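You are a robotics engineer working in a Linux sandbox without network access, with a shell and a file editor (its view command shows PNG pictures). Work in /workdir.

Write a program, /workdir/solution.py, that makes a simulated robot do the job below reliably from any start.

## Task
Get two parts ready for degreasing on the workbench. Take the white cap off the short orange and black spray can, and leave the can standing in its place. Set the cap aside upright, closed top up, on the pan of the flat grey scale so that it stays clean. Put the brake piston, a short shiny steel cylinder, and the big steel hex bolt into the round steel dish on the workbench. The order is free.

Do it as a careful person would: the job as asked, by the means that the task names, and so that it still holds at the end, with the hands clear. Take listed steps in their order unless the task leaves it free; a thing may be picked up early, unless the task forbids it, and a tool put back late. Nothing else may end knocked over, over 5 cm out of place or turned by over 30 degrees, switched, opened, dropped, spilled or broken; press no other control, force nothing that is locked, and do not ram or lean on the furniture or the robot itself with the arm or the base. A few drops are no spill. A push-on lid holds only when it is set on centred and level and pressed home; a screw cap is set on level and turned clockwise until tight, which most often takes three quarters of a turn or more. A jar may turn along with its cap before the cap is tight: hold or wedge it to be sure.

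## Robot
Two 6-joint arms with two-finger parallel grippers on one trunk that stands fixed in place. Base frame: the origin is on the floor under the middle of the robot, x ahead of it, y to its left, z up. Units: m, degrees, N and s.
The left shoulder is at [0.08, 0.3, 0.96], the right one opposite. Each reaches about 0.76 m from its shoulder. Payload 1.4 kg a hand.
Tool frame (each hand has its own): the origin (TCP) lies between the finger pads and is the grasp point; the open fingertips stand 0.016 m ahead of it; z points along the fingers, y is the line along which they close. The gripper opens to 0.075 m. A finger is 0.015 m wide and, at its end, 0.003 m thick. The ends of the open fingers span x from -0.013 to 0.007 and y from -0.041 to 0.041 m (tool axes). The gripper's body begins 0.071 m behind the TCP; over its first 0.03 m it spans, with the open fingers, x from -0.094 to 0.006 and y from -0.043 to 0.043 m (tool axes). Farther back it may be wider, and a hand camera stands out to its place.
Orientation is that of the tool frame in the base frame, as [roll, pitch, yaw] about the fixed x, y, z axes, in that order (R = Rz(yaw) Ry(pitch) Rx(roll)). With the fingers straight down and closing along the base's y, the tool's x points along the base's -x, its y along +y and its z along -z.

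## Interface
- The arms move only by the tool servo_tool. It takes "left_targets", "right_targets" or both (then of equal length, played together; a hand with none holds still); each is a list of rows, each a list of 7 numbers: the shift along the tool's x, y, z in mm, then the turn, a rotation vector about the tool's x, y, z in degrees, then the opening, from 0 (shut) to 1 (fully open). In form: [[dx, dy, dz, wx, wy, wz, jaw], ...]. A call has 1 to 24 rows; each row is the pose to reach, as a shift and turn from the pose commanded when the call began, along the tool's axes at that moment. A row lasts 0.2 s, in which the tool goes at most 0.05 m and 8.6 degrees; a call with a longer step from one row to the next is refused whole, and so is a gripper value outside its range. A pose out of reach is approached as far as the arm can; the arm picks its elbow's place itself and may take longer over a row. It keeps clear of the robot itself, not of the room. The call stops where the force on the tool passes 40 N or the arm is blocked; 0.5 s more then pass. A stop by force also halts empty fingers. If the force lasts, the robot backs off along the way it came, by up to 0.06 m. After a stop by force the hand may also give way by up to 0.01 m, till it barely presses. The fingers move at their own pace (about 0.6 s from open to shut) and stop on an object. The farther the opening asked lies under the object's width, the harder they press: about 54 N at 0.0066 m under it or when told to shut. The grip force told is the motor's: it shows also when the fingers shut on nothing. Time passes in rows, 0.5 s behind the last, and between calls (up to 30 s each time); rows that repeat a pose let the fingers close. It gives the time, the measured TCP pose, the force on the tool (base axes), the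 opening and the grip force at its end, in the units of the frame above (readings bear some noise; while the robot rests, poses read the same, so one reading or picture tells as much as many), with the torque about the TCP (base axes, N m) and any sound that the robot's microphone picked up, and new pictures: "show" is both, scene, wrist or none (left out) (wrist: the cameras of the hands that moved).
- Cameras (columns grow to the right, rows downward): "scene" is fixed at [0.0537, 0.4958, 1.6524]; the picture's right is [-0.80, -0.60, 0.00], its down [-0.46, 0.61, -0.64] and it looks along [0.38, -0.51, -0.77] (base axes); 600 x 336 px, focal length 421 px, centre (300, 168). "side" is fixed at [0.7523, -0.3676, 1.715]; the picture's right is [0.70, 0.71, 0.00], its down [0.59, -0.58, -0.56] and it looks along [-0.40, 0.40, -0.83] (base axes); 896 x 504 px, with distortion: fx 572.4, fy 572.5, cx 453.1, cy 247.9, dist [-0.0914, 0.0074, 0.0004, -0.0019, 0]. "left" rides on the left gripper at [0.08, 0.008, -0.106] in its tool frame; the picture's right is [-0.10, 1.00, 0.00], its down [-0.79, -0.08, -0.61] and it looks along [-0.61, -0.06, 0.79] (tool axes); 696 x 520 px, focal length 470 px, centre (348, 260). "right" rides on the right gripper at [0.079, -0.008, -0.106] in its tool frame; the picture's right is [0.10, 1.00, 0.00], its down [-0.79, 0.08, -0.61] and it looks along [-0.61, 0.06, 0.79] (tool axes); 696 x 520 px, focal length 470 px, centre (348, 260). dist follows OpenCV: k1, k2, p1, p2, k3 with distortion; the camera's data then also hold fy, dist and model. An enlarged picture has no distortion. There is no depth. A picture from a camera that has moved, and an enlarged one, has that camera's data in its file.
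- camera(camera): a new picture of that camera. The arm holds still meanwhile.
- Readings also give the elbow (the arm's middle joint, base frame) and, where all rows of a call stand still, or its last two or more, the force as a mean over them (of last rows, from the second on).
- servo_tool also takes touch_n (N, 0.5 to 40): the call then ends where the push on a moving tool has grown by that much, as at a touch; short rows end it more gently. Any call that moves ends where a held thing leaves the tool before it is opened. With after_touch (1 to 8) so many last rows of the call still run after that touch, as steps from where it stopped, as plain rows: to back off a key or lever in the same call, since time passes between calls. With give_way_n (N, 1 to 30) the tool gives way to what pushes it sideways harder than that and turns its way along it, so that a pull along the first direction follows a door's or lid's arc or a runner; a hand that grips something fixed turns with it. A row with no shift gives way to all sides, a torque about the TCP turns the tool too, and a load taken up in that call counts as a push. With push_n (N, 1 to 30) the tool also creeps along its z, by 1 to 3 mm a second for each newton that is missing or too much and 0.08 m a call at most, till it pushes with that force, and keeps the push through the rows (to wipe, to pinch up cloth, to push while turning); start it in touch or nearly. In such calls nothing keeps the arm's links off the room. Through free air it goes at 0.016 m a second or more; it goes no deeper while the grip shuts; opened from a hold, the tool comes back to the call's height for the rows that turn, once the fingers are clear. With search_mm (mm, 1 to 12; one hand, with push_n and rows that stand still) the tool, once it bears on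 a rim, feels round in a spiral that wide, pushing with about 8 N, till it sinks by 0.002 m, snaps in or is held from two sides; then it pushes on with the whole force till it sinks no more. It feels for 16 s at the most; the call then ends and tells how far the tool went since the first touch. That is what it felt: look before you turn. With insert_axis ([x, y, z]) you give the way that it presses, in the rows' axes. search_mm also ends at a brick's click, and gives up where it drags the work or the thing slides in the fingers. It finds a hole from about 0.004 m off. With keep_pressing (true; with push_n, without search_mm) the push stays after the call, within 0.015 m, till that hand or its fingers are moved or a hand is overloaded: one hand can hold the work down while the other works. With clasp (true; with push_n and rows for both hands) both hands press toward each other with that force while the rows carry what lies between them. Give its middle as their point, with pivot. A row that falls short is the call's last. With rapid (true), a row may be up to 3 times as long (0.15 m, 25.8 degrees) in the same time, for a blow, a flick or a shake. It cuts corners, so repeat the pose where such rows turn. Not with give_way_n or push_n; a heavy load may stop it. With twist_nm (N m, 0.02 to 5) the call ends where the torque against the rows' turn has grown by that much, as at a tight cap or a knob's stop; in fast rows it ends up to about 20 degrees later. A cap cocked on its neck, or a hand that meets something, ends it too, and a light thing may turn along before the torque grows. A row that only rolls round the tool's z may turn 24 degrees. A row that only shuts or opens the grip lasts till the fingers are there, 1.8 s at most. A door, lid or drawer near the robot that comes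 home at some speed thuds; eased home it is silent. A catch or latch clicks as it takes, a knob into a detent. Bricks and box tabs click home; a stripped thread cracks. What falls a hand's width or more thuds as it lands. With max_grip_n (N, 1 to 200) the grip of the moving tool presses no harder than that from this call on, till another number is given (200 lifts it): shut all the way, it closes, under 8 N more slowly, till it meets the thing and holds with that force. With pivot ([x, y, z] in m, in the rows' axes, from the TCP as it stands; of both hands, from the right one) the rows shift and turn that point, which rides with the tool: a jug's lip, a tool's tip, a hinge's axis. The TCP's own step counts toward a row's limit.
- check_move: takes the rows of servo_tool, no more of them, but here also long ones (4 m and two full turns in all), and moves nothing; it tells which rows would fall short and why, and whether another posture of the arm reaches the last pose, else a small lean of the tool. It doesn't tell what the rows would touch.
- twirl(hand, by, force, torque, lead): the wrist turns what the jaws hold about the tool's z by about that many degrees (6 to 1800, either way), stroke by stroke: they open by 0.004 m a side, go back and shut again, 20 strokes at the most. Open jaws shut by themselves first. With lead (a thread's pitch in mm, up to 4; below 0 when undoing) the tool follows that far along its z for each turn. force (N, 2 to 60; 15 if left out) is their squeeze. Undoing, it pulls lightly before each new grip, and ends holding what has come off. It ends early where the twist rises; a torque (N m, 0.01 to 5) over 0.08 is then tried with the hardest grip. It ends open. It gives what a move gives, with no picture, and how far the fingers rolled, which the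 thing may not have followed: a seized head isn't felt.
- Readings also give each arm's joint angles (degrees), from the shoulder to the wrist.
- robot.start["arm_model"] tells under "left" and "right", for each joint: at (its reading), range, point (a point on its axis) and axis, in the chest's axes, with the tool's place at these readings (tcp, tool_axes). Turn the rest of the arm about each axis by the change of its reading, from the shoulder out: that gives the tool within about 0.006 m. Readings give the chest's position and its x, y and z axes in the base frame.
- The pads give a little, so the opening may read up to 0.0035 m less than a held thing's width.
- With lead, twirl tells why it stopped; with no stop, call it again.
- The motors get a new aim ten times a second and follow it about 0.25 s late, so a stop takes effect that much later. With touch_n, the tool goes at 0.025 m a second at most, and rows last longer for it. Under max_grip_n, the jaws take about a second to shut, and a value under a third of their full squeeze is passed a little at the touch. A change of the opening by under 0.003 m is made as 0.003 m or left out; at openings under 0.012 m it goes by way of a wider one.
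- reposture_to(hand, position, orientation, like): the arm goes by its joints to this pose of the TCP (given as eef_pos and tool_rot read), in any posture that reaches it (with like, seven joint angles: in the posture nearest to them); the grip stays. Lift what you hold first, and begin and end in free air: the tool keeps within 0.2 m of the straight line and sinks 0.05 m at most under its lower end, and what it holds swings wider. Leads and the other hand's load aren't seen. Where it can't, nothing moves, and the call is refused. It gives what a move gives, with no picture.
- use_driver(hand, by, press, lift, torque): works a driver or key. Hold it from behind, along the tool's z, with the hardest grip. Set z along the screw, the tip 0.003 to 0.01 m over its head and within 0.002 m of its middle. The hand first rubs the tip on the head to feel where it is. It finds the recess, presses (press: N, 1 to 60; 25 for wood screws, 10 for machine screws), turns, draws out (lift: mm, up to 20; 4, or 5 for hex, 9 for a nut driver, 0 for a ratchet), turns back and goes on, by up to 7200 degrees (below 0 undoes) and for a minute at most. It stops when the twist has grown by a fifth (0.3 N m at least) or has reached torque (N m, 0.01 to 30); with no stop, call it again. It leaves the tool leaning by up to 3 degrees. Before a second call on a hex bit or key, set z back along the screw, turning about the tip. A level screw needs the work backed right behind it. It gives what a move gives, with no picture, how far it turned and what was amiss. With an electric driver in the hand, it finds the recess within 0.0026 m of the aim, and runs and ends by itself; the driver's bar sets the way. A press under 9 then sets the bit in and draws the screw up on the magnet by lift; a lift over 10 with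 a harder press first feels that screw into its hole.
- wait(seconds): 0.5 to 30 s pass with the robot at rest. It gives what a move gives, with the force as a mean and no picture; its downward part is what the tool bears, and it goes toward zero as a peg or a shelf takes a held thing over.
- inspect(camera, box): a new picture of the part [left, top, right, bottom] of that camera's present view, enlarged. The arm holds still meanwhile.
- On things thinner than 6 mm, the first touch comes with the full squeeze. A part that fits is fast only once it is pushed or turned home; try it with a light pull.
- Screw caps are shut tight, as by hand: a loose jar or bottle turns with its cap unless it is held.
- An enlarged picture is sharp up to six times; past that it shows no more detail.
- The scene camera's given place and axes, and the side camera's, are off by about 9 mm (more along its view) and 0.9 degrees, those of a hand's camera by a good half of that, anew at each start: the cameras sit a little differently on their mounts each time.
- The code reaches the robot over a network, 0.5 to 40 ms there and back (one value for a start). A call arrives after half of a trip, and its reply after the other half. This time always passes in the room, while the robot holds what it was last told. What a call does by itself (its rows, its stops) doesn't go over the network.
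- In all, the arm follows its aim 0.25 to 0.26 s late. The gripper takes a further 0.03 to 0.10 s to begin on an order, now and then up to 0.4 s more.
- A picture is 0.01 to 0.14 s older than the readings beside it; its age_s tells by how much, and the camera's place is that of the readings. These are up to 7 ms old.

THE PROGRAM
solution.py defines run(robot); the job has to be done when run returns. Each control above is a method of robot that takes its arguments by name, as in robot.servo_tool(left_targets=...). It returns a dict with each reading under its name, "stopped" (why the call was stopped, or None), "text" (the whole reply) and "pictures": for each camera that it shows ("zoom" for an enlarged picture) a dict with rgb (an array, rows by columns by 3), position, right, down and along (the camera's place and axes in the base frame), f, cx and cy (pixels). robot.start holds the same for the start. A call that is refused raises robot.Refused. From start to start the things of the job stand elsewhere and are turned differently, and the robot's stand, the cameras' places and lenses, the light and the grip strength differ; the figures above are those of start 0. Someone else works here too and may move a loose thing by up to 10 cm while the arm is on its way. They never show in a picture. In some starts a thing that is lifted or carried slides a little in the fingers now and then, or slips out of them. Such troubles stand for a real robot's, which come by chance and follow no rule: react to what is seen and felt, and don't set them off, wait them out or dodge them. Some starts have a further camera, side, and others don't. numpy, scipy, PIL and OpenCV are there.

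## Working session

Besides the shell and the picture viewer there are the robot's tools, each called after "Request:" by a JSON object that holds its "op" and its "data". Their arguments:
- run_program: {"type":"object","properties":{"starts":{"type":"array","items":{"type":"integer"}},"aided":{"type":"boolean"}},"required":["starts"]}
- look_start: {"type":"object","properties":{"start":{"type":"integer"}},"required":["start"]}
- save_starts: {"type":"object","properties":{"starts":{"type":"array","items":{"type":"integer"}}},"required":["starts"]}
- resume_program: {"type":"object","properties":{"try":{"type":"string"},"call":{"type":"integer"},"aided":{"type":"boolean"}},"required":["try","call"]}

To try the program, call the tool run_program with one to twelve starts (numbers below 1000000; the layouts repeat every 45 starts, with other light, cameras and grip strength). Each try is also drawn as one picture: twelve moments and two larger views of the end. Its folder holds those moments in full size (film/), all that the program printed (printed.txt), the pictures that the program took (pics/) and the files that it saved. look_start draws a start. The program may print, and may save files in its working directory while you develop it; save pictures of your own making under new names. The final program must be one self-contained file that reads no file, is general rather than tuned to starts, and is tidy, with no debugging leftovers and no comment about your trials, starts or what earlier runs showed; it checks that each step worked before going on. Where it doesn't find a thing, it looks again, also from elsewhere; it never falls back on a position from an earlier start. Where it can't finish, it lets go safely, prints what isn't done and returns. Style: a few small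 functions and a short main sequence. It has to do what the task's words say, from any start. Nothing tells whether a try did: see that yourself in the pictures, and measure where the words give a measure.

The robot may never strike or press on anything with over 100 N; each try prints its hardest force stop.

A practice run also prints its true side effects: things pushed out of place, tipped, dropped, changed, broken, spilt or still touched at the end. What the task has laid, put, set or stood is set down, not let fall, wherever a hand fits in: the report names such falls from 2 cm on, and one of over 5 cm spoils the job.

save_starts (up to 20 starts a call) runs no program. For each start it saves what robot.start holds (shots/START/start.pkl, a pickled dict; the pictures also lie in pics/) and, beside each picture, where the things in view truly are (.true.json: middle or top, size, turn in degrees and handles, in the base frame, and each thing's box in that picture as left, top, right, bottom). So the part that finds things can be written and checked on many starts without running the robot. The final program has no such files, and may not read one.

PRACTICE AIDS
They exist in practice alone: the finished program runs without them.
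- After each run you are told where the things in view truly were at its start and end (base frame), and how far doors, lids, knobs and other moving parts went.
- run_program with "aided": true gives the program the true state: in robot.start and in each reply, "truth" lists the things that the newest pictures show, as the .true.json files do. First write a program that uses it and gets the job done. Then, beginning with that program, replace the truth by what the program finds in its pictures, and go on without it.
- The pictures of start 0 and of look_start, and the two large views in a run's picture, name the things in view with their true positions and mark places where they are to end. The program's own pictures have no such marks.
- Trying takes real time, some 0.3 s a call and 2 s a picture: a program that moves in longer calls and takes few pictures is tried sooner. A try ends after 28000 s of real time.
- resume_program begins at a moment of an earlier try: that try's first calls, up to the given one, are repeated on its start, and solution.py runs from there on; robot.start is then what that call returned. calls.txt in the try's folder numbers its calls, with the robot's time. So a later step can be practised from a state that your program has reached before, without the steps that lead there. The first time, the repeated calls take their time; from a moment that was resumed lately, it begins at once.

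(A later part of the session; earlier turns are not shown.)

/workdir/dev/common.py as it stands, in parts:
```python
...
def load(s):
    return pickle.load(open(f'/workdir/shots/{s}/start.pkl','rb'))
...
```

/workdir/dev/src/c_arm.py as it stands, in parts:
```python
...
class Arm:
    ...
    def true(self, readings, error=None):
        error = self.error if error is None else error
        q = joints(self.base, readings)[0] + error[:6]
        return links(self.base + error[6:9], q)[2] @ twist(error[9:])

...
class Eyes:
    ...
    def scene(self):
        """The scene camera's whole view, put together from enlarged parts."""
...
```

```bash
cd /workdir; ls; ls dev dev/src runs; cat dev/mk.sh; cat dev/src/a_geom.py dev/src/b_view.py
```

```text
dev
pics
runs
shots
solution.py
start0
dev:
a.png
b.png
base.py
common.py
fitmodel.py
fixedcams.pkl
herr.pkl
herr.py
herr.txt
kin.py
map.npy
mk.sh
mkmap.py
reg.py
sh.py
src
t_tips.py
tips.py

dev/src:
a_geom.py
b_view.py
c_arm.py
x_collect.py
x_survey.py
z_dev.py

runs:
003_start0
004_start0
004_start1
004_start3
004_start6
006_start21
006_start6
007_start10
007_start13
007_start14
007_start17
007_start18
007_start2
007_start20
007_start23
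007_start29
007_start5
007_start7
007_start8
#!/bin/bash
cd /workdir/dev/src; cat "$@" > /workdir/solution.py
"""Spray cap onto the scale; brake piston and hex bolt into the steel dish.

The hands are first calibrated against the scene camera by the grain of the
bench top. Things are then found by matching their shapes in several views.
Poses are 4 x 4 matrices in the base frame; lengths are metres.
"""
import cv2
import numpy as np
from scipy.optimize import least_squares
from scipy.spatial.transform import Rotation

BENCH = 0.85
UPPER_ARM, FOREARM = 0.264, 0.2522
JOINT_LOW = np.radians([-140, -85, 0, -71, -85, -114])
JOINT_HIGH = np.radians([140, 115, 158, 99, 85, 114])
FINGERTIPS = np.array([[0.007, -0.0388, 0.015], [0.007, 0.0388, 0.015]])


# ---------------------------------------------------------------- geometry

def shift(x, y, z):
    pose = np.tile(np.eye(4), np.broadcast(x, y, z).shape + (1, 1))
    pose[..., 0, 3], pose[..., 1, 3], pose[..., 2, 3] = x, y, z
    return pose


def turn(axis, angle):
    i, j = (axis + 1) % 3, (axis + 2) % 3
    pose = np.tile(np.eye(4), np.shape(angle) + (1, 1))
    pose[..., i, i] = pose[..., j, j] = np.cos(angle)
    pose[..., j, i], pose[..., i, j] = np.sin(angle), -np.sin(angle)
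    return pose


def frame(position, rotation):
    pose = shift(*position)
    pose[:3, :3] = rotation.as_matrix()
    return pose


def twist(six):
    return frame(six[:3], Rotation.from_rotvec(six[3:]))


def place(pose, points):
    """Points given in the axes of one pose, or of many, in the base frame."""
    return points @ np.swapaxes(pose[..., :3, :3], -1, -2) + pose[..., None, :3, 3]


def aim(point, heading, tilt, roll=0.0):
    """Tool pose with the fingers `tilt` degrees up from straight down."""
    return (shift(*np.moveaxis(point, -1, 0)) @ turn(2, np.radians(heading))
            @ turn(1, np.radians(180 - tilt)) @ turn(2, np.radians(roll)))


def links(base, q):
    """Elbow, wrist and tool poses at the joint angles q."""
    q = np.moveaxis(q, -1, 0)
    shoulder = shift(*base) @ turn(2, q[0]) @ shift(0.02, 0, 0) @ turn(1, q[1])
    elbow = shoulder @ shift(0, 0, UPPER_ARM) @ turn(1, q[2])
    wrist = elbow @ shift(0, 0, FOREARM) @ turn(1, q[3])
    flange = wrist @ shift(0, 0, 0.074) @ turn(0, q[4]) @ turn(2, q[5])
    return elbow, wrist, flange @ shift(0.044, 0, 0.1663)


def joints(base, tool):
    """Joint angles for tool poses, and the reach that is left to spare."""
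    x, y, z = np.moveaxis((tool @ shift(-0.044, 0, -0.1663))[..., :3, 3] - base, -1, 0)
    yaw = np.arctan2(y, x)
    m = turn(2, -yaw) @ tool
    pitch = np.arctan2(m[..., 0, 2], m[..., 2, 2]) % (2 * np.pi)
    out, up = np.hypot(x, y) - 0.02 - 0.074 * np.sin(pitch), z - 0.074 * np.cos(pitch)
    cosine = (out ** 2 + up ** 2 - UPPER_ARM ** 2 - FOREARM ** 2) / (2 * UPPER_ARM * FOREARM)
    bend = np.arccos(np.clip(cosine, -1, 1))
    lean = np.arctan2(out, up) - np.arctan2(FOREARM * np.sin(bend), UPPER_ARM + FOREARM * np.cos(bend))
    q = [yaw, lean, bend, pitch - lean - bend, np.arcsin(np.clip(-m[..., 1, 2], -1, 1)),
         np.arctan2(m[..., 1, 0], m[..., 1, 1])]
    return np.stack(q, -1), UPPER_ARM + FOREARM - np.hypot(out, up)


# ---------------------------------------------------------------- pictures

AREA, PIXEL, MAP_SIZE = np.array([0.25, -0.6]), 0.001, (650, 1200)


def blur(image, sigma):
    return cv2.GaussianBlur(image, (0, 0), sigma)


def camera_pose(picture):
    axes = np.transpose([picture["right"], picture["down"], picture["along"]])
    return frame(picture["position"], Rotation.from_matrix(axes))


class View:
    """A picture together with the pose of its camera."""

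    def __init__(self, picture, pose):
        self.rgb, self.pose = picture["rgb"], pose
        f = picture["f"]
        self.lens = np.array([[f, 0, picture["cx"] - 0.5], [0, f, picture["cy"] - 0.5], [0, 0, 1]])

    def project(self, points):
        seen = (points - self.pose[:3, 3]) @ self.pose[:3, :3] @ self.lens.T
        return seen[..., :2] / np.maximum(seen[..., 2:], 1e-6)

    def on_bench(self, pixels):
        rays = np.c_[pixels, np.ones(len(pixels))] @ np.linalg.inv(self.lens).T @ self.pose[:3, :3].T
        eye = self.pose[:3, 3]
        return eye + rays * (BENCH - eye[2]) / np.minimum(rays[:, 2:], -1e-6)

    def from_above(self, image, z=BENCH):
        """The image as a map of the plane at height z; columns run along x."""
        grid = np.c_[np.eye(3, 2) * PIXEL, np.r_[AREA, z] - self.pose[:3, 3]]
        warp = self.lens @ self.pose[:3, :3].T @ grid
        top = cv2.warpPerspective(image, warp, MAP_SIZE, flags=cv2.WARP_INVERSE_MAP | cv2.INTER_LINEAR)
        columns, rows = np.ogrid[:MAP_SIZE[0], :MAP_SIZE[1]]
        top[(warp[2, 0] * columns + warp[2, 1] * rows + warp[2, 2]).T <= 0] = 0
        return top


def map_points(cells):
    return np.c_[AREA + PIXEL * cells, np.full(len(cells), BENCH)]


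def grain(view):
    """Map of the wood's fine pattern at unit contrast, zero off the wood."""
    top = view.from_above(view.rgb).astype(np.float32)
    red, green, blue = np.log(np.moveaxis(blur(top, 1.5), 2, 0) + 4)
    wood = (abs(red - green - 0.17) < 0.22) & (abs(green - blue - 0.33) < 0.28) & (green > 3.5)
    light = np.log(top.mean(2) + 8)
    band = blur(light, 1) - blur(light, 4)
    return band / np.sqrt(blur(band ** 2, 6) + 1e-5) * cv2.erode(np.uint8(wood), np.ones((5, 5)))


def match_grain(view, reference, reach, half=20):
    """Bench points as the view has them, and where the reference map has them."""
    pattern, eye = grain(view), view.pose[:3, 3]
    cells = np.mgrid[half:MAP_SIZE[0] - half:24, half:MAP_SIZE[1] - half:24].reshape(2, -1).T
    near = np.linalg.norm(map_points(cells) - eye, axis=1) < 3 * (eye[2] - BENCH)
    pairs = []
    for u, v in cells[near]:
        patch = pattern[v - half:v + half + 1, u - half:u + half + 1]
        if (patch != 0).mean() < 0.75:
            continue
        left, top = max(0, u - half - reach), max(0, v - half - reach)
        window = reference[top:v + half + reach + 1, left:u + half + reach + 1]
        _, best, _, (du, dv) = cv2.minMaxLoc(cv2.matchTemplate(window, patch, cv2.TM_CCORR))
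        if best > 0.2 * patch.size:
            pairs.append([[u, v], [left + half + du, top + half + dv]])
    pairs = np.float32(pairs).reshape(-1, 2, 2)
    if len(pairs) >= 8:
        agree = cv2.findHomography(pairs[:, 0], pairs[:, 1], cv2.RANSAC, 2.5, maxIters=4000)[1]
        pairs = pairs[agree.ravel() > 0]
    return map_points(pairs[:, 0]), map_points(pairs[:, 1])


def camera_mount(pictures, mount):
    """Correct a hand camera's place on its hand by where it shows the open fingertips."""
    view = View(pictures[0], mount)
    red = np.array([blur(picture["rgb"][..., 0].astype(np.float32), 0.8) for picture in pictures])
    tips = []
    for u, v in view.project(FINGERTIPS).astype(int):
        window = np.sort(red[:, v - 55:v + 65, u - 60:u + 60], 0)[-2:].mean(0)
        dark = np.uint8(window < (np.percentile(window, 3) + np.percentile(window, 70)) / 2)
        labels = cv2.connectedComponents(cv2.morphologyEx(dark, cv2.MORPH_OPEN, np.ones((3, 3))))[1]
        rows, columns = np.nonzero(labels == np.bincount(labels[-1], labels[-1] > 0).argmax())
        tips.append([columns[rows <= rows.min() + 3].mean() + u - 60, rows.min() - 0.5 + v - 55])
    fit = least_squares(lambda offset: (view.project(FINGERTIPS - offset) - tips).ravel(),
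                        np.zeros(3), x_scale=0.001)
    return shift(*fit.x) @ mount, abs(fit.fun).max() < 5 and abs(fit.x).max() < 0.016
```

```bash
cd /workdir; cat dev/src/c_arm.py dev/src/x_survey.py dev/src/x_collect.py dev/src/z_dev.py; cat dev/common.py
```

```text
# ---------------------------------------------------------------- arms

def way(base, start, goal, count):
    """Poses from start to goal: straight if they are near, else by the joints."""
    part = np.linspace(0, 1, count + 1)[1:, None]
    if np.linalg.norm(goal[:3, 3] - start[:3, 3]) > 0.09:
        return links(base, joints(base, start)[0] * (1 - part) + joints(base, goal)[0] * part)[2]
    spin = Rotation.from_matrix(start[:3, :3].T @ goal[:3, :3]).as_rotvec()
    poses = shift(*(start[:3, 3] * (1 - part) + goal[:3, 3] * part).T)
    poses[:, :3, :3] = start[:3, :3] @ Rotation.from_rotvec(spin * part).as_matrix()
    return poses


def step_sizes(origin, poses):
    """Shift (mm) and turn (degrees) from origin to each pose, in the origin's axes."""
    relative = np.linalg.inv(origin) @ poses
    return np.c_[relative[:, :3, 3] * 1000, Rotation.from_matrix(relative[:, :3, :3]).as_rotvec(degrees=True)]


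class Arm:
    """One arm, moved in true poses: its readings are corrected by the calibration."""

    def __init__(self, robot, name, side):
        self.robot, self.name, self.side = robot, name, side
        self.base = np.array([0.06, 0.3 * side, 0.96])
        self.state, self.jaw = robot.start, 1.0
        self.error = np.zeros(15)       # joint offsets, base shift, tool twist
        self.mount = np.linalg.inv(self.reading()) @ camera_pose(robot.start["pictures"][name])

    def read(self, key):
        return self.state[f"{self.name}_{key}"]

    def reading(self):
        return frame(self.read("eef_pos"), Rotation.from_euler("xyz", self.read("tool_rot"), degrees=True))

    def true(self, readings, error=None):
        error = self.error if error is None else error
        q = joints(self.base, readings)[0] + error[:6]
        return links(self.base + error[6:9], q)[2] @ twist(error[9:])

    def joints(self, poses):
        """Joint readings at true poses, and the reach that is left to spare."""
        q, spare = joints(self.base + self.error[6:9], poses @ np.linalg.inv(twist(self.error[9:])))
        return q - self.error[:6], spare

    def pose(self):
        return self.true(self.reading())

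    def move(self, *goals, jaw=None, pace=1.0, **options):
        """Go through the goals; returns why the arm was stopped, if it was."""
        self.jaw = self.jaw if jaw is None else jaw
        stops = [self.pose(), *goals]
        path = np.concatenate([way(self.base, a, b, 60) for a, b in zip(stops, stops[1:])])
        path = links(self.base, self.joints(np.r_[stops[:1], path])[0])[2]
        steps = step_sizes(path[:-1], path[1:])
        length = np.cumsum(np.maximum(np.linalg.norm(steps[:, :3], axis=1) / 38,
                                      np.linalg.norm(steps[:, 3:], axis=1) / 6.5)) / pace
        ease = (1 - np.cos(np.linspace(0, np.pi, int(length[-1] * 1.4) + 2)[1:])) / 2
        path = path[1:][np.r_[np.searchsorted(length, ease[:-1] * length[-1]), -1]]
        for first in range(0, len(path), 24):
            origin = self.reading() if first == 0 else path[first - 1]
            if self.send(step_sizes(origin, path[first:first + 24]), **options):
                break
        return self.state["stopped"]

    def send(self, steps, **options):
        rows = [[*map(float, step), self.jaw] for step in steps]
        self.state = self.robot.servo_tool(**{f"{self.name}_targets": rows}, **options)
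        return self.state["stopped"]

    def settle(self, goal, within=0.0015, tries=5):
        """Creep up to the goal against the joints' friction."""
        for _ in range(tries):
            if np.linalg.norm(self.pose()[:3, 3] - goal[:3, 3]) < within or self.move(goal):
                break

    def grip(self, jaw, **options):
        self.jaw = jaw
        self.send(np.zeros((2, 6)), **options)
        return self.read("grip_width")

    def picture(self):
        return self.robot.camera(camera=self.name)["pictures"][self.name]

    def view(self, picture, reading):
        return View(picture, self.true(reading) @ self.mount)

    def polar(self, radius, bearing, z, heading, tilt):
        """Tool pose about the shoulder; the angles count toward the robot's middle."""
        angle = np.radians(-self.side * bearing)
        point = np.array([self.base[0] + radius * np.cos(angle), self.base[1] + radius * np.sin(angle), z])
        return aim(point, -self.side * heading, tilt)


class Eyes:
    """The scene camera and the hand cameras, calibrated against each other."""

    def __init__(self, robot, arms):
        self.robot, self.arms = robot, arms
        self.plain = robot.start["pictures"]["scene"]
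        self.given = camera_pose(self.plain)
        self.error, self.samples = np.zeros(6), []

    def scene_pose(self, error=None):
        return self.given @ twist(self.error if error is None else error)

    def scene(self):
        """The scene camera's whole view, put together from enlarged parts."""
        height, width = self.plain["rgb"].shape[:2]
        whole = {key: self.plain[key] * 3 for key in ("f", "cx", "cy")}
        whole["rgb"] = np.zeros((height * 3, width * 3, 3), np.uint8)
        for row, column in np.ndindex(3, 3):
            box = [column * width // 3, row * height // 3, (column + 1) * width // 3, (row + 1) * height // 3]
            part = View(self.robot.inspect(camera="scene", box=box)["pictures"]["zoom"], None)
            warp = np.array([[1, 0, -3 * box[0]], [0, 1, -3 * box[1]], [0, 0, 1]]) @ View(whole, None).lens
            whole["rgb"][3 * box[1]:3 * box[3], 3 * box[0]:3 * box[2]] = cv2.warpPerspective(
                part.rgb, warp @ np.linalg.inv(part.lens), (width, height), borderMode=cv2.BORDER_REPLICATE)
        return whole

    def set_reference(self, picture):
        self.reference = View(picture, self.given)
        self.pattern = grain(self.reference)

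    def register(self, arm, picture, reading):
        """Refine the calibration by a hand picture, if enough of its grain is recognised."""
        fresh = not any(sample[0] is arm for sample in self.samples)
        nudges = [np.zeros(3), *np.radians(np.r_[np.eye(3), -np.eye(3)] * 4)] if fresh else [np.zeros(3)]
        for nudge in nudges:
            view = arm.view(picture, reading)
            view.pose = view.pose @ twist(np.r_[0, 0, 0, nudge])
            here, there = match_grain(view, self.pattern, 60 if fresh else 35)
            if len(here) >= (30 if fresh else 18):
                pick = np.linspace(0, len(here) - 1, min(len(here), 50)).astype(int)
                self.samples.append((arm, reading, View({**picture, "rgb": None}, None),
                                     view.project(here[pick]), self.reference.project(there[pick])))
                self.adjust()
                return True
        return False

    def adjust(self):
        """Fit the errors of the scene camera and both arms to all matched grain."""
        arm_spread = [0.01, 0.01, 0.015, 0.05, 0.04, 0.03] + [0.012] * 3 + [0.002] * 3 + [0.01, 0.01, 0.04]
        spread = np.r_[[0.006] * 3, [0.009] * 3, arm_spread, arm_spread]

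        def misfit(scaled):
            scene, *errors = np.split(scaled * spread, [6, 21])
            reference = View({**self.plain, "rgb": None}, self.scene_pose(scene))
            reference.lens = self.reference.lens
            gaps = [scaled]
            for arm, error in zip(self.arms, errors):
                own = [sample for sample in self.samples if sample[0] is arm]
                poses = arm.true(np.reshape([sample[1] for sample in own], (-1, 4, 4)), error) @ arm.mount
                for pose, (_, _, view, here, there) in zip(poses, own):
                    view.pose = pose
                    points = view.on_bench(here)
                    scatter = 0.002 * np.sum((points - pose[:3, 3]) ** 2, 1, keepdims=True) / 0.3 / (pose[2, 3] - BENCH)
                    gaps.append(((points - reference.on_bench(there))[:, :2] / (0.001 + scatter)).ravel())
            return np.concatenate(gaps)

        now = np.concatenate([self.error] + [arm.error for arm in self.arms]) / spread
        fit = least_squares(misfit, now, max_nfev=8)
        self.error, self.arms[0].error, self.arms[1].error = np.split(fit.x * spread, [6, 21])


SURVEY=[(0.27, 20, 1.02, 20, 10), (0.28, 45, 1.04, 50, 15), (0.30, 35, 1.06, 10, 20), (0.30, 0, 1.06, 25, 20), (0.22, 25, 1.04, 25, 25)]
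def calibrate(robot):
    arms=[Arm(robot,'left',1),Arm(robot,'right',-1)]; eyes=Eyes(robot,arms)
    for arm in arms:
        arm.move(shift(0,0,.05)@arm.pose())
        arm.move(aim(arm.pose()[:3,3]+[0,0,.04],0,15), arm.polar(0.16,-10,1.04,-10,25))
    eyes.whole=eyes.scene(); eyes.set_reference(eyes.whole)
    for arm in arms:
        shots=[]
        for p in SURVEY:
            arm.move(arm.polar(*p)); shots.append((arm.picture(),arm.reading()))
        arm.move(arm.polar(0.16,-10,1.04,-10,25))
        arm.mount,ok=camera_mount([s[0] for s in shots],arm.mount); note('mount',ok,arm.mount[:3,3])
        for s in shots: 
            t=time.process_time(); note('reg',eyes.register(arm,*s),len(eyes.samples[-1][3]) if eyes.samples else 0,time.process_time()-t)
        note('err',np.degrees(arm.error[:6]),arm.error[6:12]*1000,np.degrees(arm.error[12:]))
    return arms,eyes
def tr(robot,name):
    return np.array([t.get('centre') or t.get('top') for t in robot.start['truth'] if t['name']==name][0])
def run(robot):
    arms,eyes=calibrate(robot); left,right=arms
    def over(arm,P,back,z,tilt):
        d=P[:2]-arm.base[:2]; r=np.hypot(*d); b=np.degrees(np.arctan2(d[1],d[0]))*-arm.side
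        rr=min(r-back,.33+tilt*.005)
        arm.move(arm.polar(rr,b,z,b,tilt)); note('reg',eyes.register(arm,arm.picture(),arm.reading()))
    can=tr(robot,'lid')
    over(right,tr(robot,'steel parts dish'),.08,1.05,20)
    over(right,tr(robot,'brake piston'),.04,1.06,22)
    over(right,tr(robot,'M10 hex bolt'),.04,1.06,25)
    over(right,can,.14,1.06,40)
    robot.inspect(camera='right',box=[0,0,696,520])
    right.move(right.polar(0.16,-10,1.04,-10,25))
    over(left,tr(robot,'scale pan'),.08,1.05,22)
    over(left,can,.14,1.06,40)


# ---- development only
import pickle, time, builtins
LOG=[]; NOTES=[]
def note(*a): NOTES.append(' '.join(str(np.round(x,4).tolist()) if isinstance(x,(np.ndarray,np.floating,float)) else str(x) for x in a))
class Rec:
    def __init__(s,robot): s.r=robot; s.start=robot.start; s.Refused=robot.Refused
    def __getattr__(s,name):
        def f(**kw):
            r=getattr(s.r,name)(**kw); LOG.append(((name,kw),r))
            if name=='servo_tool':
                h='left' if 'left_targets' in kw else 'right'
                extra=[l for l in r['text'].split('\n') if not any(k in l for k in('eef_pos','tool_rot','_force','torque:','grip_width','joint angles','elbow','chest','time_s','joints allow'))]
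                note('   #%d'%len(LOG),r['time_s'],h,len(kw[h+'_targets']),'rows',np.round(kw[h+'_targets'][-1],1).tolist(),{k:v for k,v in kw.items() if 'targets' not in k} or '','->',r[h+'_eef_pos'],'F',r[h+'_force'],'w',r[h+'_grip_width'],r[h+'_finger_force'],r['stopped'] or '',extra or '')
            return r
        return f
_run=run
def run(robot):
    t=time.process_time()
    try: _run(Rec(robot))
    finally:
        note('cpu',time.process_time()-t,'calls',len(LOG))
        pickle.dump((robot.start,LOG),open('log.pkl','wb')); open('notes.txt','w').write('\n'.join(NOTES)+'\n')
import pickle, json, glob, os, numpy as np, cv2
def load(s):
    return pickle.load(open(f'/workdir/shots/{s}/start.pkl','rb'))
def truth(s):
    T={}
    for f in glob.glob(f'/workdir/shots/{s}/pics/*.true.json'):
        for t in json.load(open(f))['things']: T.setdefault(t['name'],t)
    return T
def starts():
    return sorted(int(x) for x in os.listdir('/workdir/shots'))
def sheet(ims,cols,name):
    h=max(i.shape[0] for i in ims); w=max(i.shape[1] for i in ims)
    rows=(len(ims)+cols-1)//cols
    S=np.zeros((rows*h,cols*w,3),np.uint8)
    for k,i in enumerate(ims):
        S[k//cols*h:k//cols*h+i.shape[0],k%cols*w:k%cols*w+i.shape[1]]=i
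    cv2.imwrite(name,S[...,::-1])
def log(run):
    return pickle.load(open(f'/workdir/runs/{run}/log.pkl','rb'))
def pics(run):
    s,L=log(run); out=[]
    for i,(t,r) in enumerate(L):
        for k,p in r.get('pictures',{}).items(): out.append((i+1,k,p,r))
    return s,out
def small(im,f): return cv2.resize(im,None,fx=f,fy=f,interpolation=cv2.INTER_AREA)
```

```bash
cd /workdir; for r in runs/007*; do echo $r; grep -v '^   #' $r/notes.txt | cut -c1-220 | awk '/^reg/{printf "%s:%s ", $2,$3; next}{print}'; done; python -c "
import json,glob
print(json.dumps(json.load(open(glob.glob('shots/0/pics/*scene.true.json')[0])))[:3500])"; ls runs/007_start2 runs/007_start2/pics | head -50
```

```text
runs/007_start10
mount True [0.077, 0.0106, -0.1009]
True:50 True:50 True:50 True:50 True:50 err [-0.4836, 0.0474, -0.4162, 2.1914, 1.0785, 0.9644] [1.3742, -5.8598, -2.0829, 1.8546, -0.2838, -0.7248] [-0.2773, -0.053, 2.0007]
mount True [0.0766, -0.0068, -0.1001]
True:50 True:50 True:50 True:50 True:50 err [0.594, -0.0964, -0.5602, -2.0429, -0.7366, 0.2293] [-10.8361, -5.0024, -0.968, 2.5797, 0.001, -0.5285] [0.6688, -0.2239, 0.4065]
True: True: True: True: True: True: cpu 7.3925 calls 49
runs/007_start13
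mount True [0.0758, 0.0093, -0.1002]
True:50 True:50 True:50 True:50 True:50 err [-0.5132, 0.2053, -0.4129, -0.2543, -1.0904, 0.7938] [-6.678, -10.7611, 1.6415, 2.4108, 0.5834, -0.7829] [-0.4983, -0.09, 0.823]
mount True [0.0776, -0.0109, -0.1035]
True:50 True:50 True:50 True:50 True:50 err [0.5539, 0.2957, -0.1455, 5.2432, 0.2149, 2.585] [10.646, -13.7218, -0.5517, 2.535, 1.871, -1.1717] [-0.4471, 0.3479, 2.7084]
True: True: True: True: True: True: cpu 7.6195 calls 49
runs/007_start14
mount True [0.0788, 0.0073, -0.1044]
True:50 True:50 True:50 True:50 True:50 err [-0.5778, -0.2431, -0.2334, 1.0617, -1.8006, -0.1653] [-6.2144, -3.028, -0.2495, 2.5933, 0.0753, -1.392] [-0.1115, 0.2439, -0.3699]
mount True [0.0703, -0.0084, -0.1012]
True:50 True:50 True:50 True:50 True:50 err [0.4882, -0.436, -0.143, 2.7416, 0.6825, 0.7513] [1.9619, -3.1125, -2.3245, 3.2492, -0.1153, -1.4173] [-0.1041, -0.0233, 1.4518]
True: True: True: True: True: True: cpu 7.3018 calls 49
runs/007_start17
mount True [0.0782, 0.0072, -0.0999]
True:50 True:50 True:50 True:50 True:50 err [-0.3519, 0.1387, -0.1498, 3.5908, 0.4453, -0.4733] [11.5533, 13.2491, -0.6304, 2.7731, -0.2718, -1.2123] [0.1331, 0.1225, -0.5673]
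mount True [0.0783, -0.0057, -0.0954]
True:50 True:50 True:50 True:50 True:50 err [0.7404, 0.1279, -0.6687, -3.5766, 0.5618, -0.1278] [-13.5137, 6.2558, 1.4873, 2.037, 0.8499, -0.5515] [0.4316, -0.0251, -1.0841]
True: True: True: True: True: True: cpu 9.2999 calls 49
runs/007_start18
mount True [0.0776, 0.0057, -0.106]
True:50 True:50 True:50 True:50 True:50 err [-0.1832, 0.1456, -0.7092, -2.4789, -0.2303, 0.1741] [-13.7834, -5.2859, 2.6461, 2.428, 0.4455, -0.8492] [-0.0821, 0.1769, -0.1398]
mount True [0.0758, -0.0173, -0.1067]
True:50 True:50 True:50 True:50 True:50 err [0.2022, 0.1527, -0.0419, 3.0454, -1.8865, -0.2311] [11.1101, -6.9101, -0.9601, 3.0957, -0.413, -1.0541] [0.1995, 0.2506, 0.0057]
True: True: True: True: True: True: cpu 7.034 calls 49
runs/007_start2
mount True [0.0873, 0.005, -0.1152]
True:50 True:50 True:50 True:50 True:50 err [-0.9675, 0.208, -0.2545, 0.4093, -0.7673, 0.529] [1.909, -3.0157, 3.351, 2.6687, 0.0084, -1.2075] [-0.0372, 0.3494, 0.932]
mount True [0.0808, -0.0048, -0.1077]
True:50 True:50 True:50 True:50 True:50 err [0.6806, 0.001, -0.3168, -0.0919, 1.7997, 0.7733] [-1.7819, -3.2262, 1.5351, 3.3028, 0.029, -1.1166] [-0.2766, 0.2844, 1.3454]
True: True: True: True: True: True: cpu 7.8228 calls 49
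runs/007_start20
mount True [0.0845, 0.0123, -0.1105]
True:50 True:50 True:50 True:50 True:50 err [-0.5727, 0.4098, -0.6322, -1.8144, -3.0692, 2.7851] [-2.1365, -14.59, 3.9119, 1.5238, 1.8326, -0.6679] [-0.0908, 0.4176, 3.103]
mount True [0.0758, -0.0083, -0.1034]
True:50 True:50 True:50 True:50 True:50 err [0.7512, -0.0325, -0.1618, 2.5162, -0.3291, 0.4357] [13.2618, -12.4649, -0.9506, 2.8653, 0.3404, -0.6836] [-0.1085, -0.2102, 0.4313]
True: True: True: True: True: True: cpu 6.9023 calls 49
runs/007_start23
mount True [0.0785, 0.0047, -0.1037]
True:45 True:50 True:50 True:50 True:50 err [-0.1158, 0.6357, -0.1319, 1.2425, 0.5835, -0.9158] [6.8398, -8.7875, 4.689, 1.4691, 1.0952, -0.5101] [0.0333, 0.0437, -2.7324]
mount True [0.0734, -0.0105, -0.0967]
True:50 True:50 True:50 True:50 True:50 err [0.6166, 0.2467, -0.2742, -0.8593, 0.191, 0.9856] [-1.6008, -13.5826, 5.1849, 3.0028, 1.0992, -0.8039] [0.2432, 0.1526, 0.6437]
True: True: True: True: True: True: cpu 7.9364 calls 49
runs/007_start29
mount True [0.0753, 0.0057, -0.1014]
True:50 True:50 True:50 True:50 True:50 err [-0.7783, -0.2585, -0.135, -2.3158, -1.3226, 0.1103] [-6.8915, -0.6433, 4.7336, 2.476, -0.5402, -0.5594] [-0.2176, -0.3039, 0.741]
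mount True [0.078, -0.0086, -0.1047]
True:50 True:50 True:50 True:50 True:50 err [0.5739, -0.2933, -0.0889, 4.2147, 0.0341, 1.0115] [15.3478, -4.4074, -1.8136, 2.6058, -0.1882, -1.7749] [-0.8201, 0.225, 1.9875]
True: True: True: True: True: True: cpu 6.8055 calls 49
runs/007_start5
mount True [0.0785, 0.0043, -0.1039]
True:49 True:50 True:50 True:50 True:50 err [-0.7627, 0.2704, 0.1173, 3.4561, 2.3046, -1.5759] [19.5718, 8.0293, 0.8259, 2.4664, -1.3602, -0.756] [0.0119, 0.2525, -1.4299]
mount True [0.0818, -0.005, -0.1045]
True:50 True:50 True:50 True:50 True:50 err [0.4367, 0.0374, -0.5999, -2.9392, -0.4904, 0.6616] [-9.8757, -5.7168, 2.0013, 2.7348, -0.1404, -1.0386] [0.2561, 0.2199, 1.3177]
True: True: True: True: True: True: cpu 7.3559 calls 49
runs/007_start7
mount True [0.0808, 0.0078, -0.0987]
True:50 True:50 True:50 True:50 True:50 err [-0.4763, -0.0887, -0.2505, 0.0344, -0.9953, 0.8707] [-4.4786, -3.007, -0.1496, 2.9958, -0.0359, -1.0589] [-0.2739, 0.1441, 1.584]
mount True [0.0809, -0.0131, -0.1061]
True:50 True:50 True:50 True:50 True:50 err [0.9163, -0.0788, -0.0339, 0.2098, 1.0374, 1.8323] [2.6499, -4.6293, 3.6035, 2.1756, 1.3701, -0.5961] [0.1947, 0.1545, 1.8758]
True: True: True: True: True: True: cpu 7.7795 calls 49
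runs/007_start8
mount True [0.0806, 0.0136, -0.1016]
True:50 True:50 True:50 True:50 True:50 err [-0.1216, -0.1394, -0.6104, 0.9294, -0.5085, -1.5558] [-4.9602, -6.598, -2.7164, 2.1385, 0.0922, -1.247] [-0.4402, -0.0979, -2.8586]
mount True [0.0797, -0.0083, -0.1075]
True:50 True:50 True:50 True:50 True:50 err [0.9639, -0.1631, 0.1682, 4.2949, -0.8064, 2.7552] [14.0666, -7.7038, -2.6992, 2.7851, 1.8209, -0.3972] [0.1482, -0.3694, 3.0616]
True: True: True: True: True: True: cpu 6.5529 calls 49
{"time_s": 0.0, "things": [{"name": "small capped brake cleaner can", "centre": [0.576, 0.115, 0.931], "size": [0.066, 0.066, 0.162], "yaw": -48.0, "tilt": 0, "foot_top_z": [0.85, 1.011], "box": [199, 157, 235, 202]}, {"name": "lid", "centre": [0.576, 0.115, 1.003], "size": [0.066, 0.066, 0.046], "yaw": -48.0, "tilt": 0, "foot_top_z": [0.98, 1.026], "box": [194, 132, 228, 167]}, {"name": "scale pan", "top": [0.52, 0.3, 0.883], "size": [0.15, 0.144], "yaw": -90.0}, {"name": "brake piston", "centre": [0.46, 0.07, 0.865], "size": [0.034, 0.034, 0.03], "yaw": -116.0, "tilt": 0, "foot_top_z": [0.85, 0.88], "box": [262, 190, 278, 209]}, {"name": "steel parts dish", "centre": [0.436, -0.203, 0.871], "size": [0.15, 0.146, 0.042], "yaw": -1.0, "tilt": 0, "foot_top_z": [0.85, 0.892], "box": [315, 111, 373, 156]}, {"name": "M10 hex bolt", "centre": [0.633, -0.09, 0.858], "size": [0.06, 0.018, 0.016], "yaw": -172.0, "tilt": 0, "foot_top_z": [0.85, 0.866], "box": [248, 125, 269, 138]}, {"name": "scale tare key", "centre": [0.42, 0.247, 0.879], "handles": [[0.42, 0.247, 0.88]], "moves": "slides", "axis": [0.0, 0.0, -1.0], "now": -0.0, "shut_open": [0.0, 0.002]}, {"name": "parts scale", "centre": [0.495, 0.3, 0.866], "size": [0.16, 0.2, 0.033], "yaw": -90.0, "tilt": 0, "foot_top_z": [0.85, 0.883],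 "box": [124, 210, 218, 322]}, {"name": "sponge", "centre": [0.68, -0.255, 0.866], "corners": [[0.71, -0.3, 0.853], [0.71, -0.21, 0.853], [0.65, -0.21, 0.853], [0.65, -0.3, 0.879]], "top_z": 0.882, "box": [265, 76, 301, 108]}, {"name": "copper paste tin", "centre": [0.675, 0.21, 0.863], "size": [0.069, 0.072, 0.026], "yaw": -90.0, "tilt": 0, "foot_top_z": [0.85, 0.876], "box": [145, 179, 179, 210]}, {"name": "brake cleaner can", "centre": [0.67, 0.315, 0.996], "size": [0.065, 0.065, 0.292], "yaw": -90.0, "tilt": 0, "foot_top_z": [0.85, 1.142], "box": [58, 127, 144, 241]}, {"name": "left workbench drawer", "centre": [0.675, 0.339, 0.724], "handles": [[0.376, 0.339, 0.748]], "moves": "slides", "axis": [-1.0, 0.0, 0.0], "now": 0.0, "shut_open": [0.0, 0.685], "box": [217, 314, 239, 336]}, {"name": "brake disc", "centre": [0.72, -0.42, 0.852], "size": [0.19, 0.19, 0.005], "yaw": -90.0, "tilt": 0, "foot_top_z": [0.85, 0.855], "box": [276, 47, 335, 83]}, {"name": "middle workbench drawer", "centre": [0.675, -0.1, 0.724], "handles": [[0.376, -0.1, 0.748]], "moves": "slides", "axis": [-1.0, 0.0, 0.0], "now": 0.0, "shut_open": [0.0, 0.685], "box": [334, 185, 347, 204]}]}
runs/007_start2:
calls.txt
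film
film.png
log.pkl
notes.txt
pics
printed.txt
solution.py

runs/007_start2/pics:
000_left.json
000_left.png
000_right.json
000_right.png
000_scene.json
000_scene.png
000_side.json
000_side.png
006_zoom.json
006_zoom.png
007_zoom.json
007_zoom.png
008_zoom.json
008_zoom.png
009_zoom.json
009_zoom.png
010_zoom.json
010_zoom.png
011_zoom.json
011_zoom.png
012_zoom.json
012_zoom.png
013_zoom.json
013_zoom.png
014_zoom.json
014_zoom.png
016_left.json
016_left.png
018_left.json
018_left.png
021_left.json
021_left.png
023_left.json
023_left.png
025_left.json
025_left.png
029_right.json
029_right.png
032_right.json
```

View /workdir/start0/pics/000_side.png

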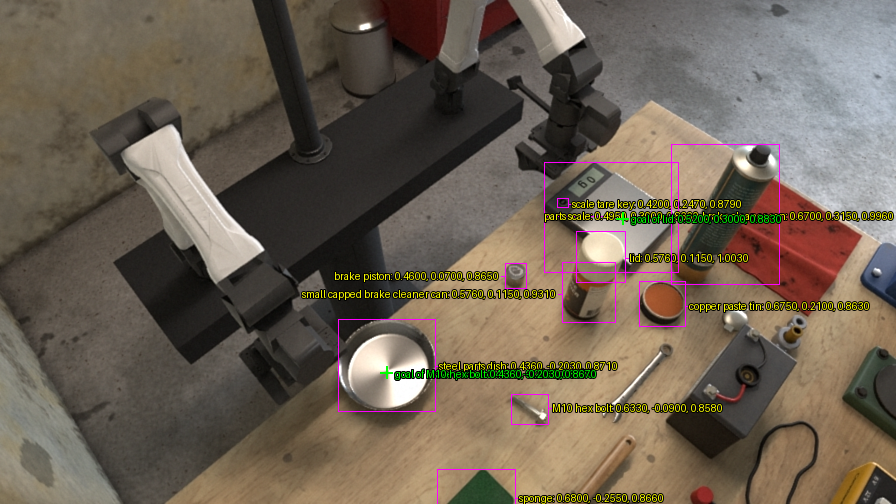

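```bash
cd /workdir/dev; cat reg.py; cat herr.py; cat sh.py; cat tips.py | head -60
```

```text
from common import *
from scipy.spatial.transform import Rotation as Rot
from scipy.optimize import least_squares
Z=.85
class Cam:
    def __init__(s,p):
        s.rgb=p['rgb']; s.p=np.array(p['position'],float); R=np.array([p['right'],p['down'],p['along']],float).T
        s.R=Rot.from_matrix(R).as_matrix(); s.K=np.array([[p['f'],0,p['cx']-.5],[0,p.get('fy',p['f']),p['cy']-.5],[0,0,1]])
        if 'dist' in p: s.rgb=cv2.undistort(s.rgb,s.K,np.array(p['dist'],float))
    def proj(s,P):
        q=(np.asarray(P)-s.p)@s.R@s.K.T; return q[...,:2]/q[...,2:]
    def ray(s,uv):
        uv=np.asarray(uv,float); return np.concatenate([uv,np.ones(uv.shape[:-1]+(1,))],-1)@np.linalg.inv(s.K).T@s.R.T
    def hit(s,uv,z=Z):
        d=s.ray(uv); return s.p+d*((z-s.p[2])/d[...,2:])
X0,Y0,S=.25,-.55,.001; W,H=1100,650
def top(c,img=None,z=Z):
    A=np.array([[0,S,X0-c.p[0]],[S,0,Y0-c.p[1]],[0,0,z-c.p[2]]]); M=c.K@c.R.T@A
    out=cv2.warpPerspective(c.rgb if img is None else img,M,(W,H),flags=cv2.WARP_INVERSE_MAP|cv2.INTER_LINEAR)
    out[(M[2,0]*np.arange(W)[None]+M[2,1]*np.arange(H)[:,None]+M[2,2])<.02]=0
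    return out
def world(uv): 
    uv=np.asarray(uv,float); return np.stack([X0+S*uv[...,1],Y0+S*uv[...,0],np.full(uv.shape[:-1],Z)],-1)
def grain(t):
    g=np.log(t.astype(np.float32).mean(2)+8)
    b=cv2.GaussianBlur(g,(0,0),1.)-cv2.GaussianBlur(g,(0,0),4)
    return b/np.sqrt(cv2.GaussianBlur(b*b,(0,0),6)+1e-5)
if __name__=='__main__':
    s,P=pics('004_start1')
    ims=[]
    for i,k,p,r in P:
        if i in(5,7,11,17,20,34):
            t=top(Cam(p)); ims+=[small(t,.7),small(cv2.cvtColor(np.uint8(np.clip(128+50*grain(t),0,255)),cv2.COLOR_GRAY2RGB),.7)]
    sheet(ims[:8],2,'a.png')
def matches(G,ok,M,reach,half=20,stride=24,thr=.35):
    A,B,Q=[],[],[]
    good=cv2.boxFilter(ok.astype(np.float32),-1,(2*half+1,2*half+1),borderType=cv2.BORDER_CONSTANT)>.8
    G=G*ok
    for v in range(half,G.shape[0]-half,stride):
        for u in range(half,G.shape[1]-half,stride):
            if not good[v,u]: continue
            v0,u0=max(0,v-half-reach),max(0,u-half-reach)
            c=cv2.matchTemplate(M[v0:v+half+reach+1,u0:u+half+reach+1],G[v-half:v+half+1,u-half:u+half+1],cv2.TM_CCORR)/(2*half+1)**2
            _,m,_,(x,y)=cv2.minMaxLoc(c)
            if m<thr or not(0<x<c.shape[1]-1 and 0<y<c.shape[0]-1): continue
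            dx=(c[y,x-1]-c[y,x+1])/2/(c[y,x-1]+c[y,x+1]-2*m); dy=(c[y-1,x]-c[y+1,x])/2/(c[y-1,x]+c[y+1,x]-2*m)
            A.append((u,v));B.append((u0+half+x+dx,v0+half+y+dy));Q.append(m)
    return np.array(A,np.float32),np.array(B,np.float32),np.array(Q)
def wood(t):
    f=cv2.GaussianBlur(t.astype(np.float32),(0,0),1.5)+4
    a=np.log(f[...,0]/f[...,1]); b=np.log(f[...,1]/f[...,2])
    m=(a>-.02)&(a<.38)&(b>.1)&(b<.6)&(f[...,1]>35)&(f[...,0]<256)
    return cv2.erode(m.astype(np.uint8),np.ones((5,5)))>0
def register(c,M,sp=.02,sr=.06,first=50,verbose=False):
    p0,R0=c.p.copy(),c.R.copy(); n=0
    for reach,thr in((first,.22),(10,.2),(4,.2)):
        t=top(c); ok=wood(t)
        yy,xx=np.mgrid[:H,:W]; ok&=np.hypot(X0+S*yy-c.p[0],Y0+S*xx-c.p[1])<2.5*(c.p[2]-Z)
        A,B,Q=matches(grain(t),ok,M,reach,thr=thr)
        if len(A)<6: return 0,0
        Hm,inl=cv2.findHomography(A,B,cv2.RANSAC,4 if reach>10 else 2,maxIters=4000)
        if Hm is None: return 0,0
        inl=inl.ravel()>0; uv=c.proj(world(A[inl])); P=world(B[inl])
        def res(x):
            c.p=p0+x[:3]; c.R=Rot.from_rotvec(x[3:]).as_matrix()@R0
            return np.r_[((c.hit(uv)-P)[:,:2]/.0005).ravel(),x[:3]/sp,x[3:]/sr]
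        r=least_squares(res,np.zeros(6),loss='soft_l1',x_scale=.01); e=res(r.x)
        if verbose: print(reach,len(A),inl.sum(),np.median(Q[inl]),np.sqrt(np.mean(e[:-6]**2))*.5)
    return int(inl.sum()),np.sqrt(np.mean(e[:-6]**2))*.5
from reg import *
import sys
M=np.load('map.npy')
def off(s): return np.r_[np.array(truth(s)['scale pan']['top'][:2])-[.52,.3],0]-[.001,0,0]*np.array(-1)
out=[]
for run in sys.argv[1:]:
    s,P=pics(run); o=off(int(run.split('start')[1]))
    for i,k,p,r in P:
        if k not in('left','right'): continue
        c=Cam(p); p0,R0=c.p.copy(),c.R.copy(); c.p-=o
        n,e=register(c,M,first=60); c.p+=o
        Rt=Rot.from_euler('xyz',r[k+'_tool_rot'],degrees=True).as_matrix(); pt=np.array(r[k+'_eef_pos'])
        dR=c.R@R0.T; tcp=c.p+dR@(pt-p0)
        print(run[4:],i,k,n,'%.2f'%e,'tcp err(tool)',np.round(Rt.T@(tcp-pt)*1000,1),'rot(tool)',np.round(Rt.T@Rot.from_matrix(dR).as_rotvec(degrees=True),1))
        out.append(dict(run=run,i=i,h=k,n=n,p=c.p,R=c.R,p0=p0,R0=R0,pt=pt,Rt=Rt,q=r[k+'_joint angles'],f=r[k+'_force'],tq=r[k+'_wrist_torque'],model=s['arm_model'][k]))
pickle.dump(out,open('herr.pkl','wb'))
import sys,cv2
from common import sheet
out,cols=sys.argv[1],int(sys.argv[2])
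ims=[cv2.imread(f)[...,::-1] for f in sys.argv[3:]]
sheet(ims,cols,out)
from reg import *
out={'left':[],'right':[]}; crops=[]
for s in starts():
    d=load(s)
    for h in out:
        g=cv2.GaussianBlur(d['pictures'][h]['rgb'].astype(np.float32)[...,0],(0,0),.8)
        T=[]
        for u0,v0 in ([(225,195),(480,178)] if h=='left' else [(214,178),(470,200)]):
            w=g[v0-50:v0+60,u0-55:u0+55]; bg=np.percentile(w,75)
            m=(w<.5*bg).astype(np.uint8); n,lab,st,_=cv2.connectedComponentsWithStats(m)
            k=1+np.argmax(st[1:,4]) if n>1 else 0
            ys,xs=np.nonzero(lab==k); t=ys.min()
            if t<3 or st[k,4]>3300 or (ys<t+12).sum()>170: break
            T+=[xs[ys<=t+2].mean()+u0-55,t+v0-50-.5]
        else: out[h].append(T); 
for h in out:
    a=np.array(out[h]); print(h,len(a),a.mean(0).round(1),a.std(0).round(1),np.median(a,0))
    d=load(0); c=Cam(d['pictures'][h]); R=Rot.from_euler('xyz',d[h+'_tool_rot'],degrees=True).as_matrix()
    sg=1 if h=='left' else -1; p=np.array([.08,sg*.008,-.106])
    rows=[]
    for t in a:
        r=c.ray(t.reshape(2,2))@R
        k=np.linalg.lstsq(np.stack([-r[0],r[1]],1),[0,.078,0],rcond=None)
        rows.append(np.r_[p+(r[0]*k[0][0]+r[1]*k[0][1])/2,np.sqrt(k[1])])
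    rows=np.array(rows)*1000; print(rows.mean(0).round(1),rows.std(0).round(1))
for s in starts():
    d=load(s); print(s,[np.percentile(p['rgb'][...,0],85).astype(int).item() for k,p in d['pictures'].items()],end='; ')
s,P=pics('004_start0')
ims=[cv2.resize(p['rgb'][140:300,170:530],None,fx=3,fy=3,interpolation=cv2.INTER_CUBIC) for i,k,p,r in P if i in(13,27,28)]
sheet([np.uint8(255*(i/255.)**.6) for i in ims],1,'a.png')
```

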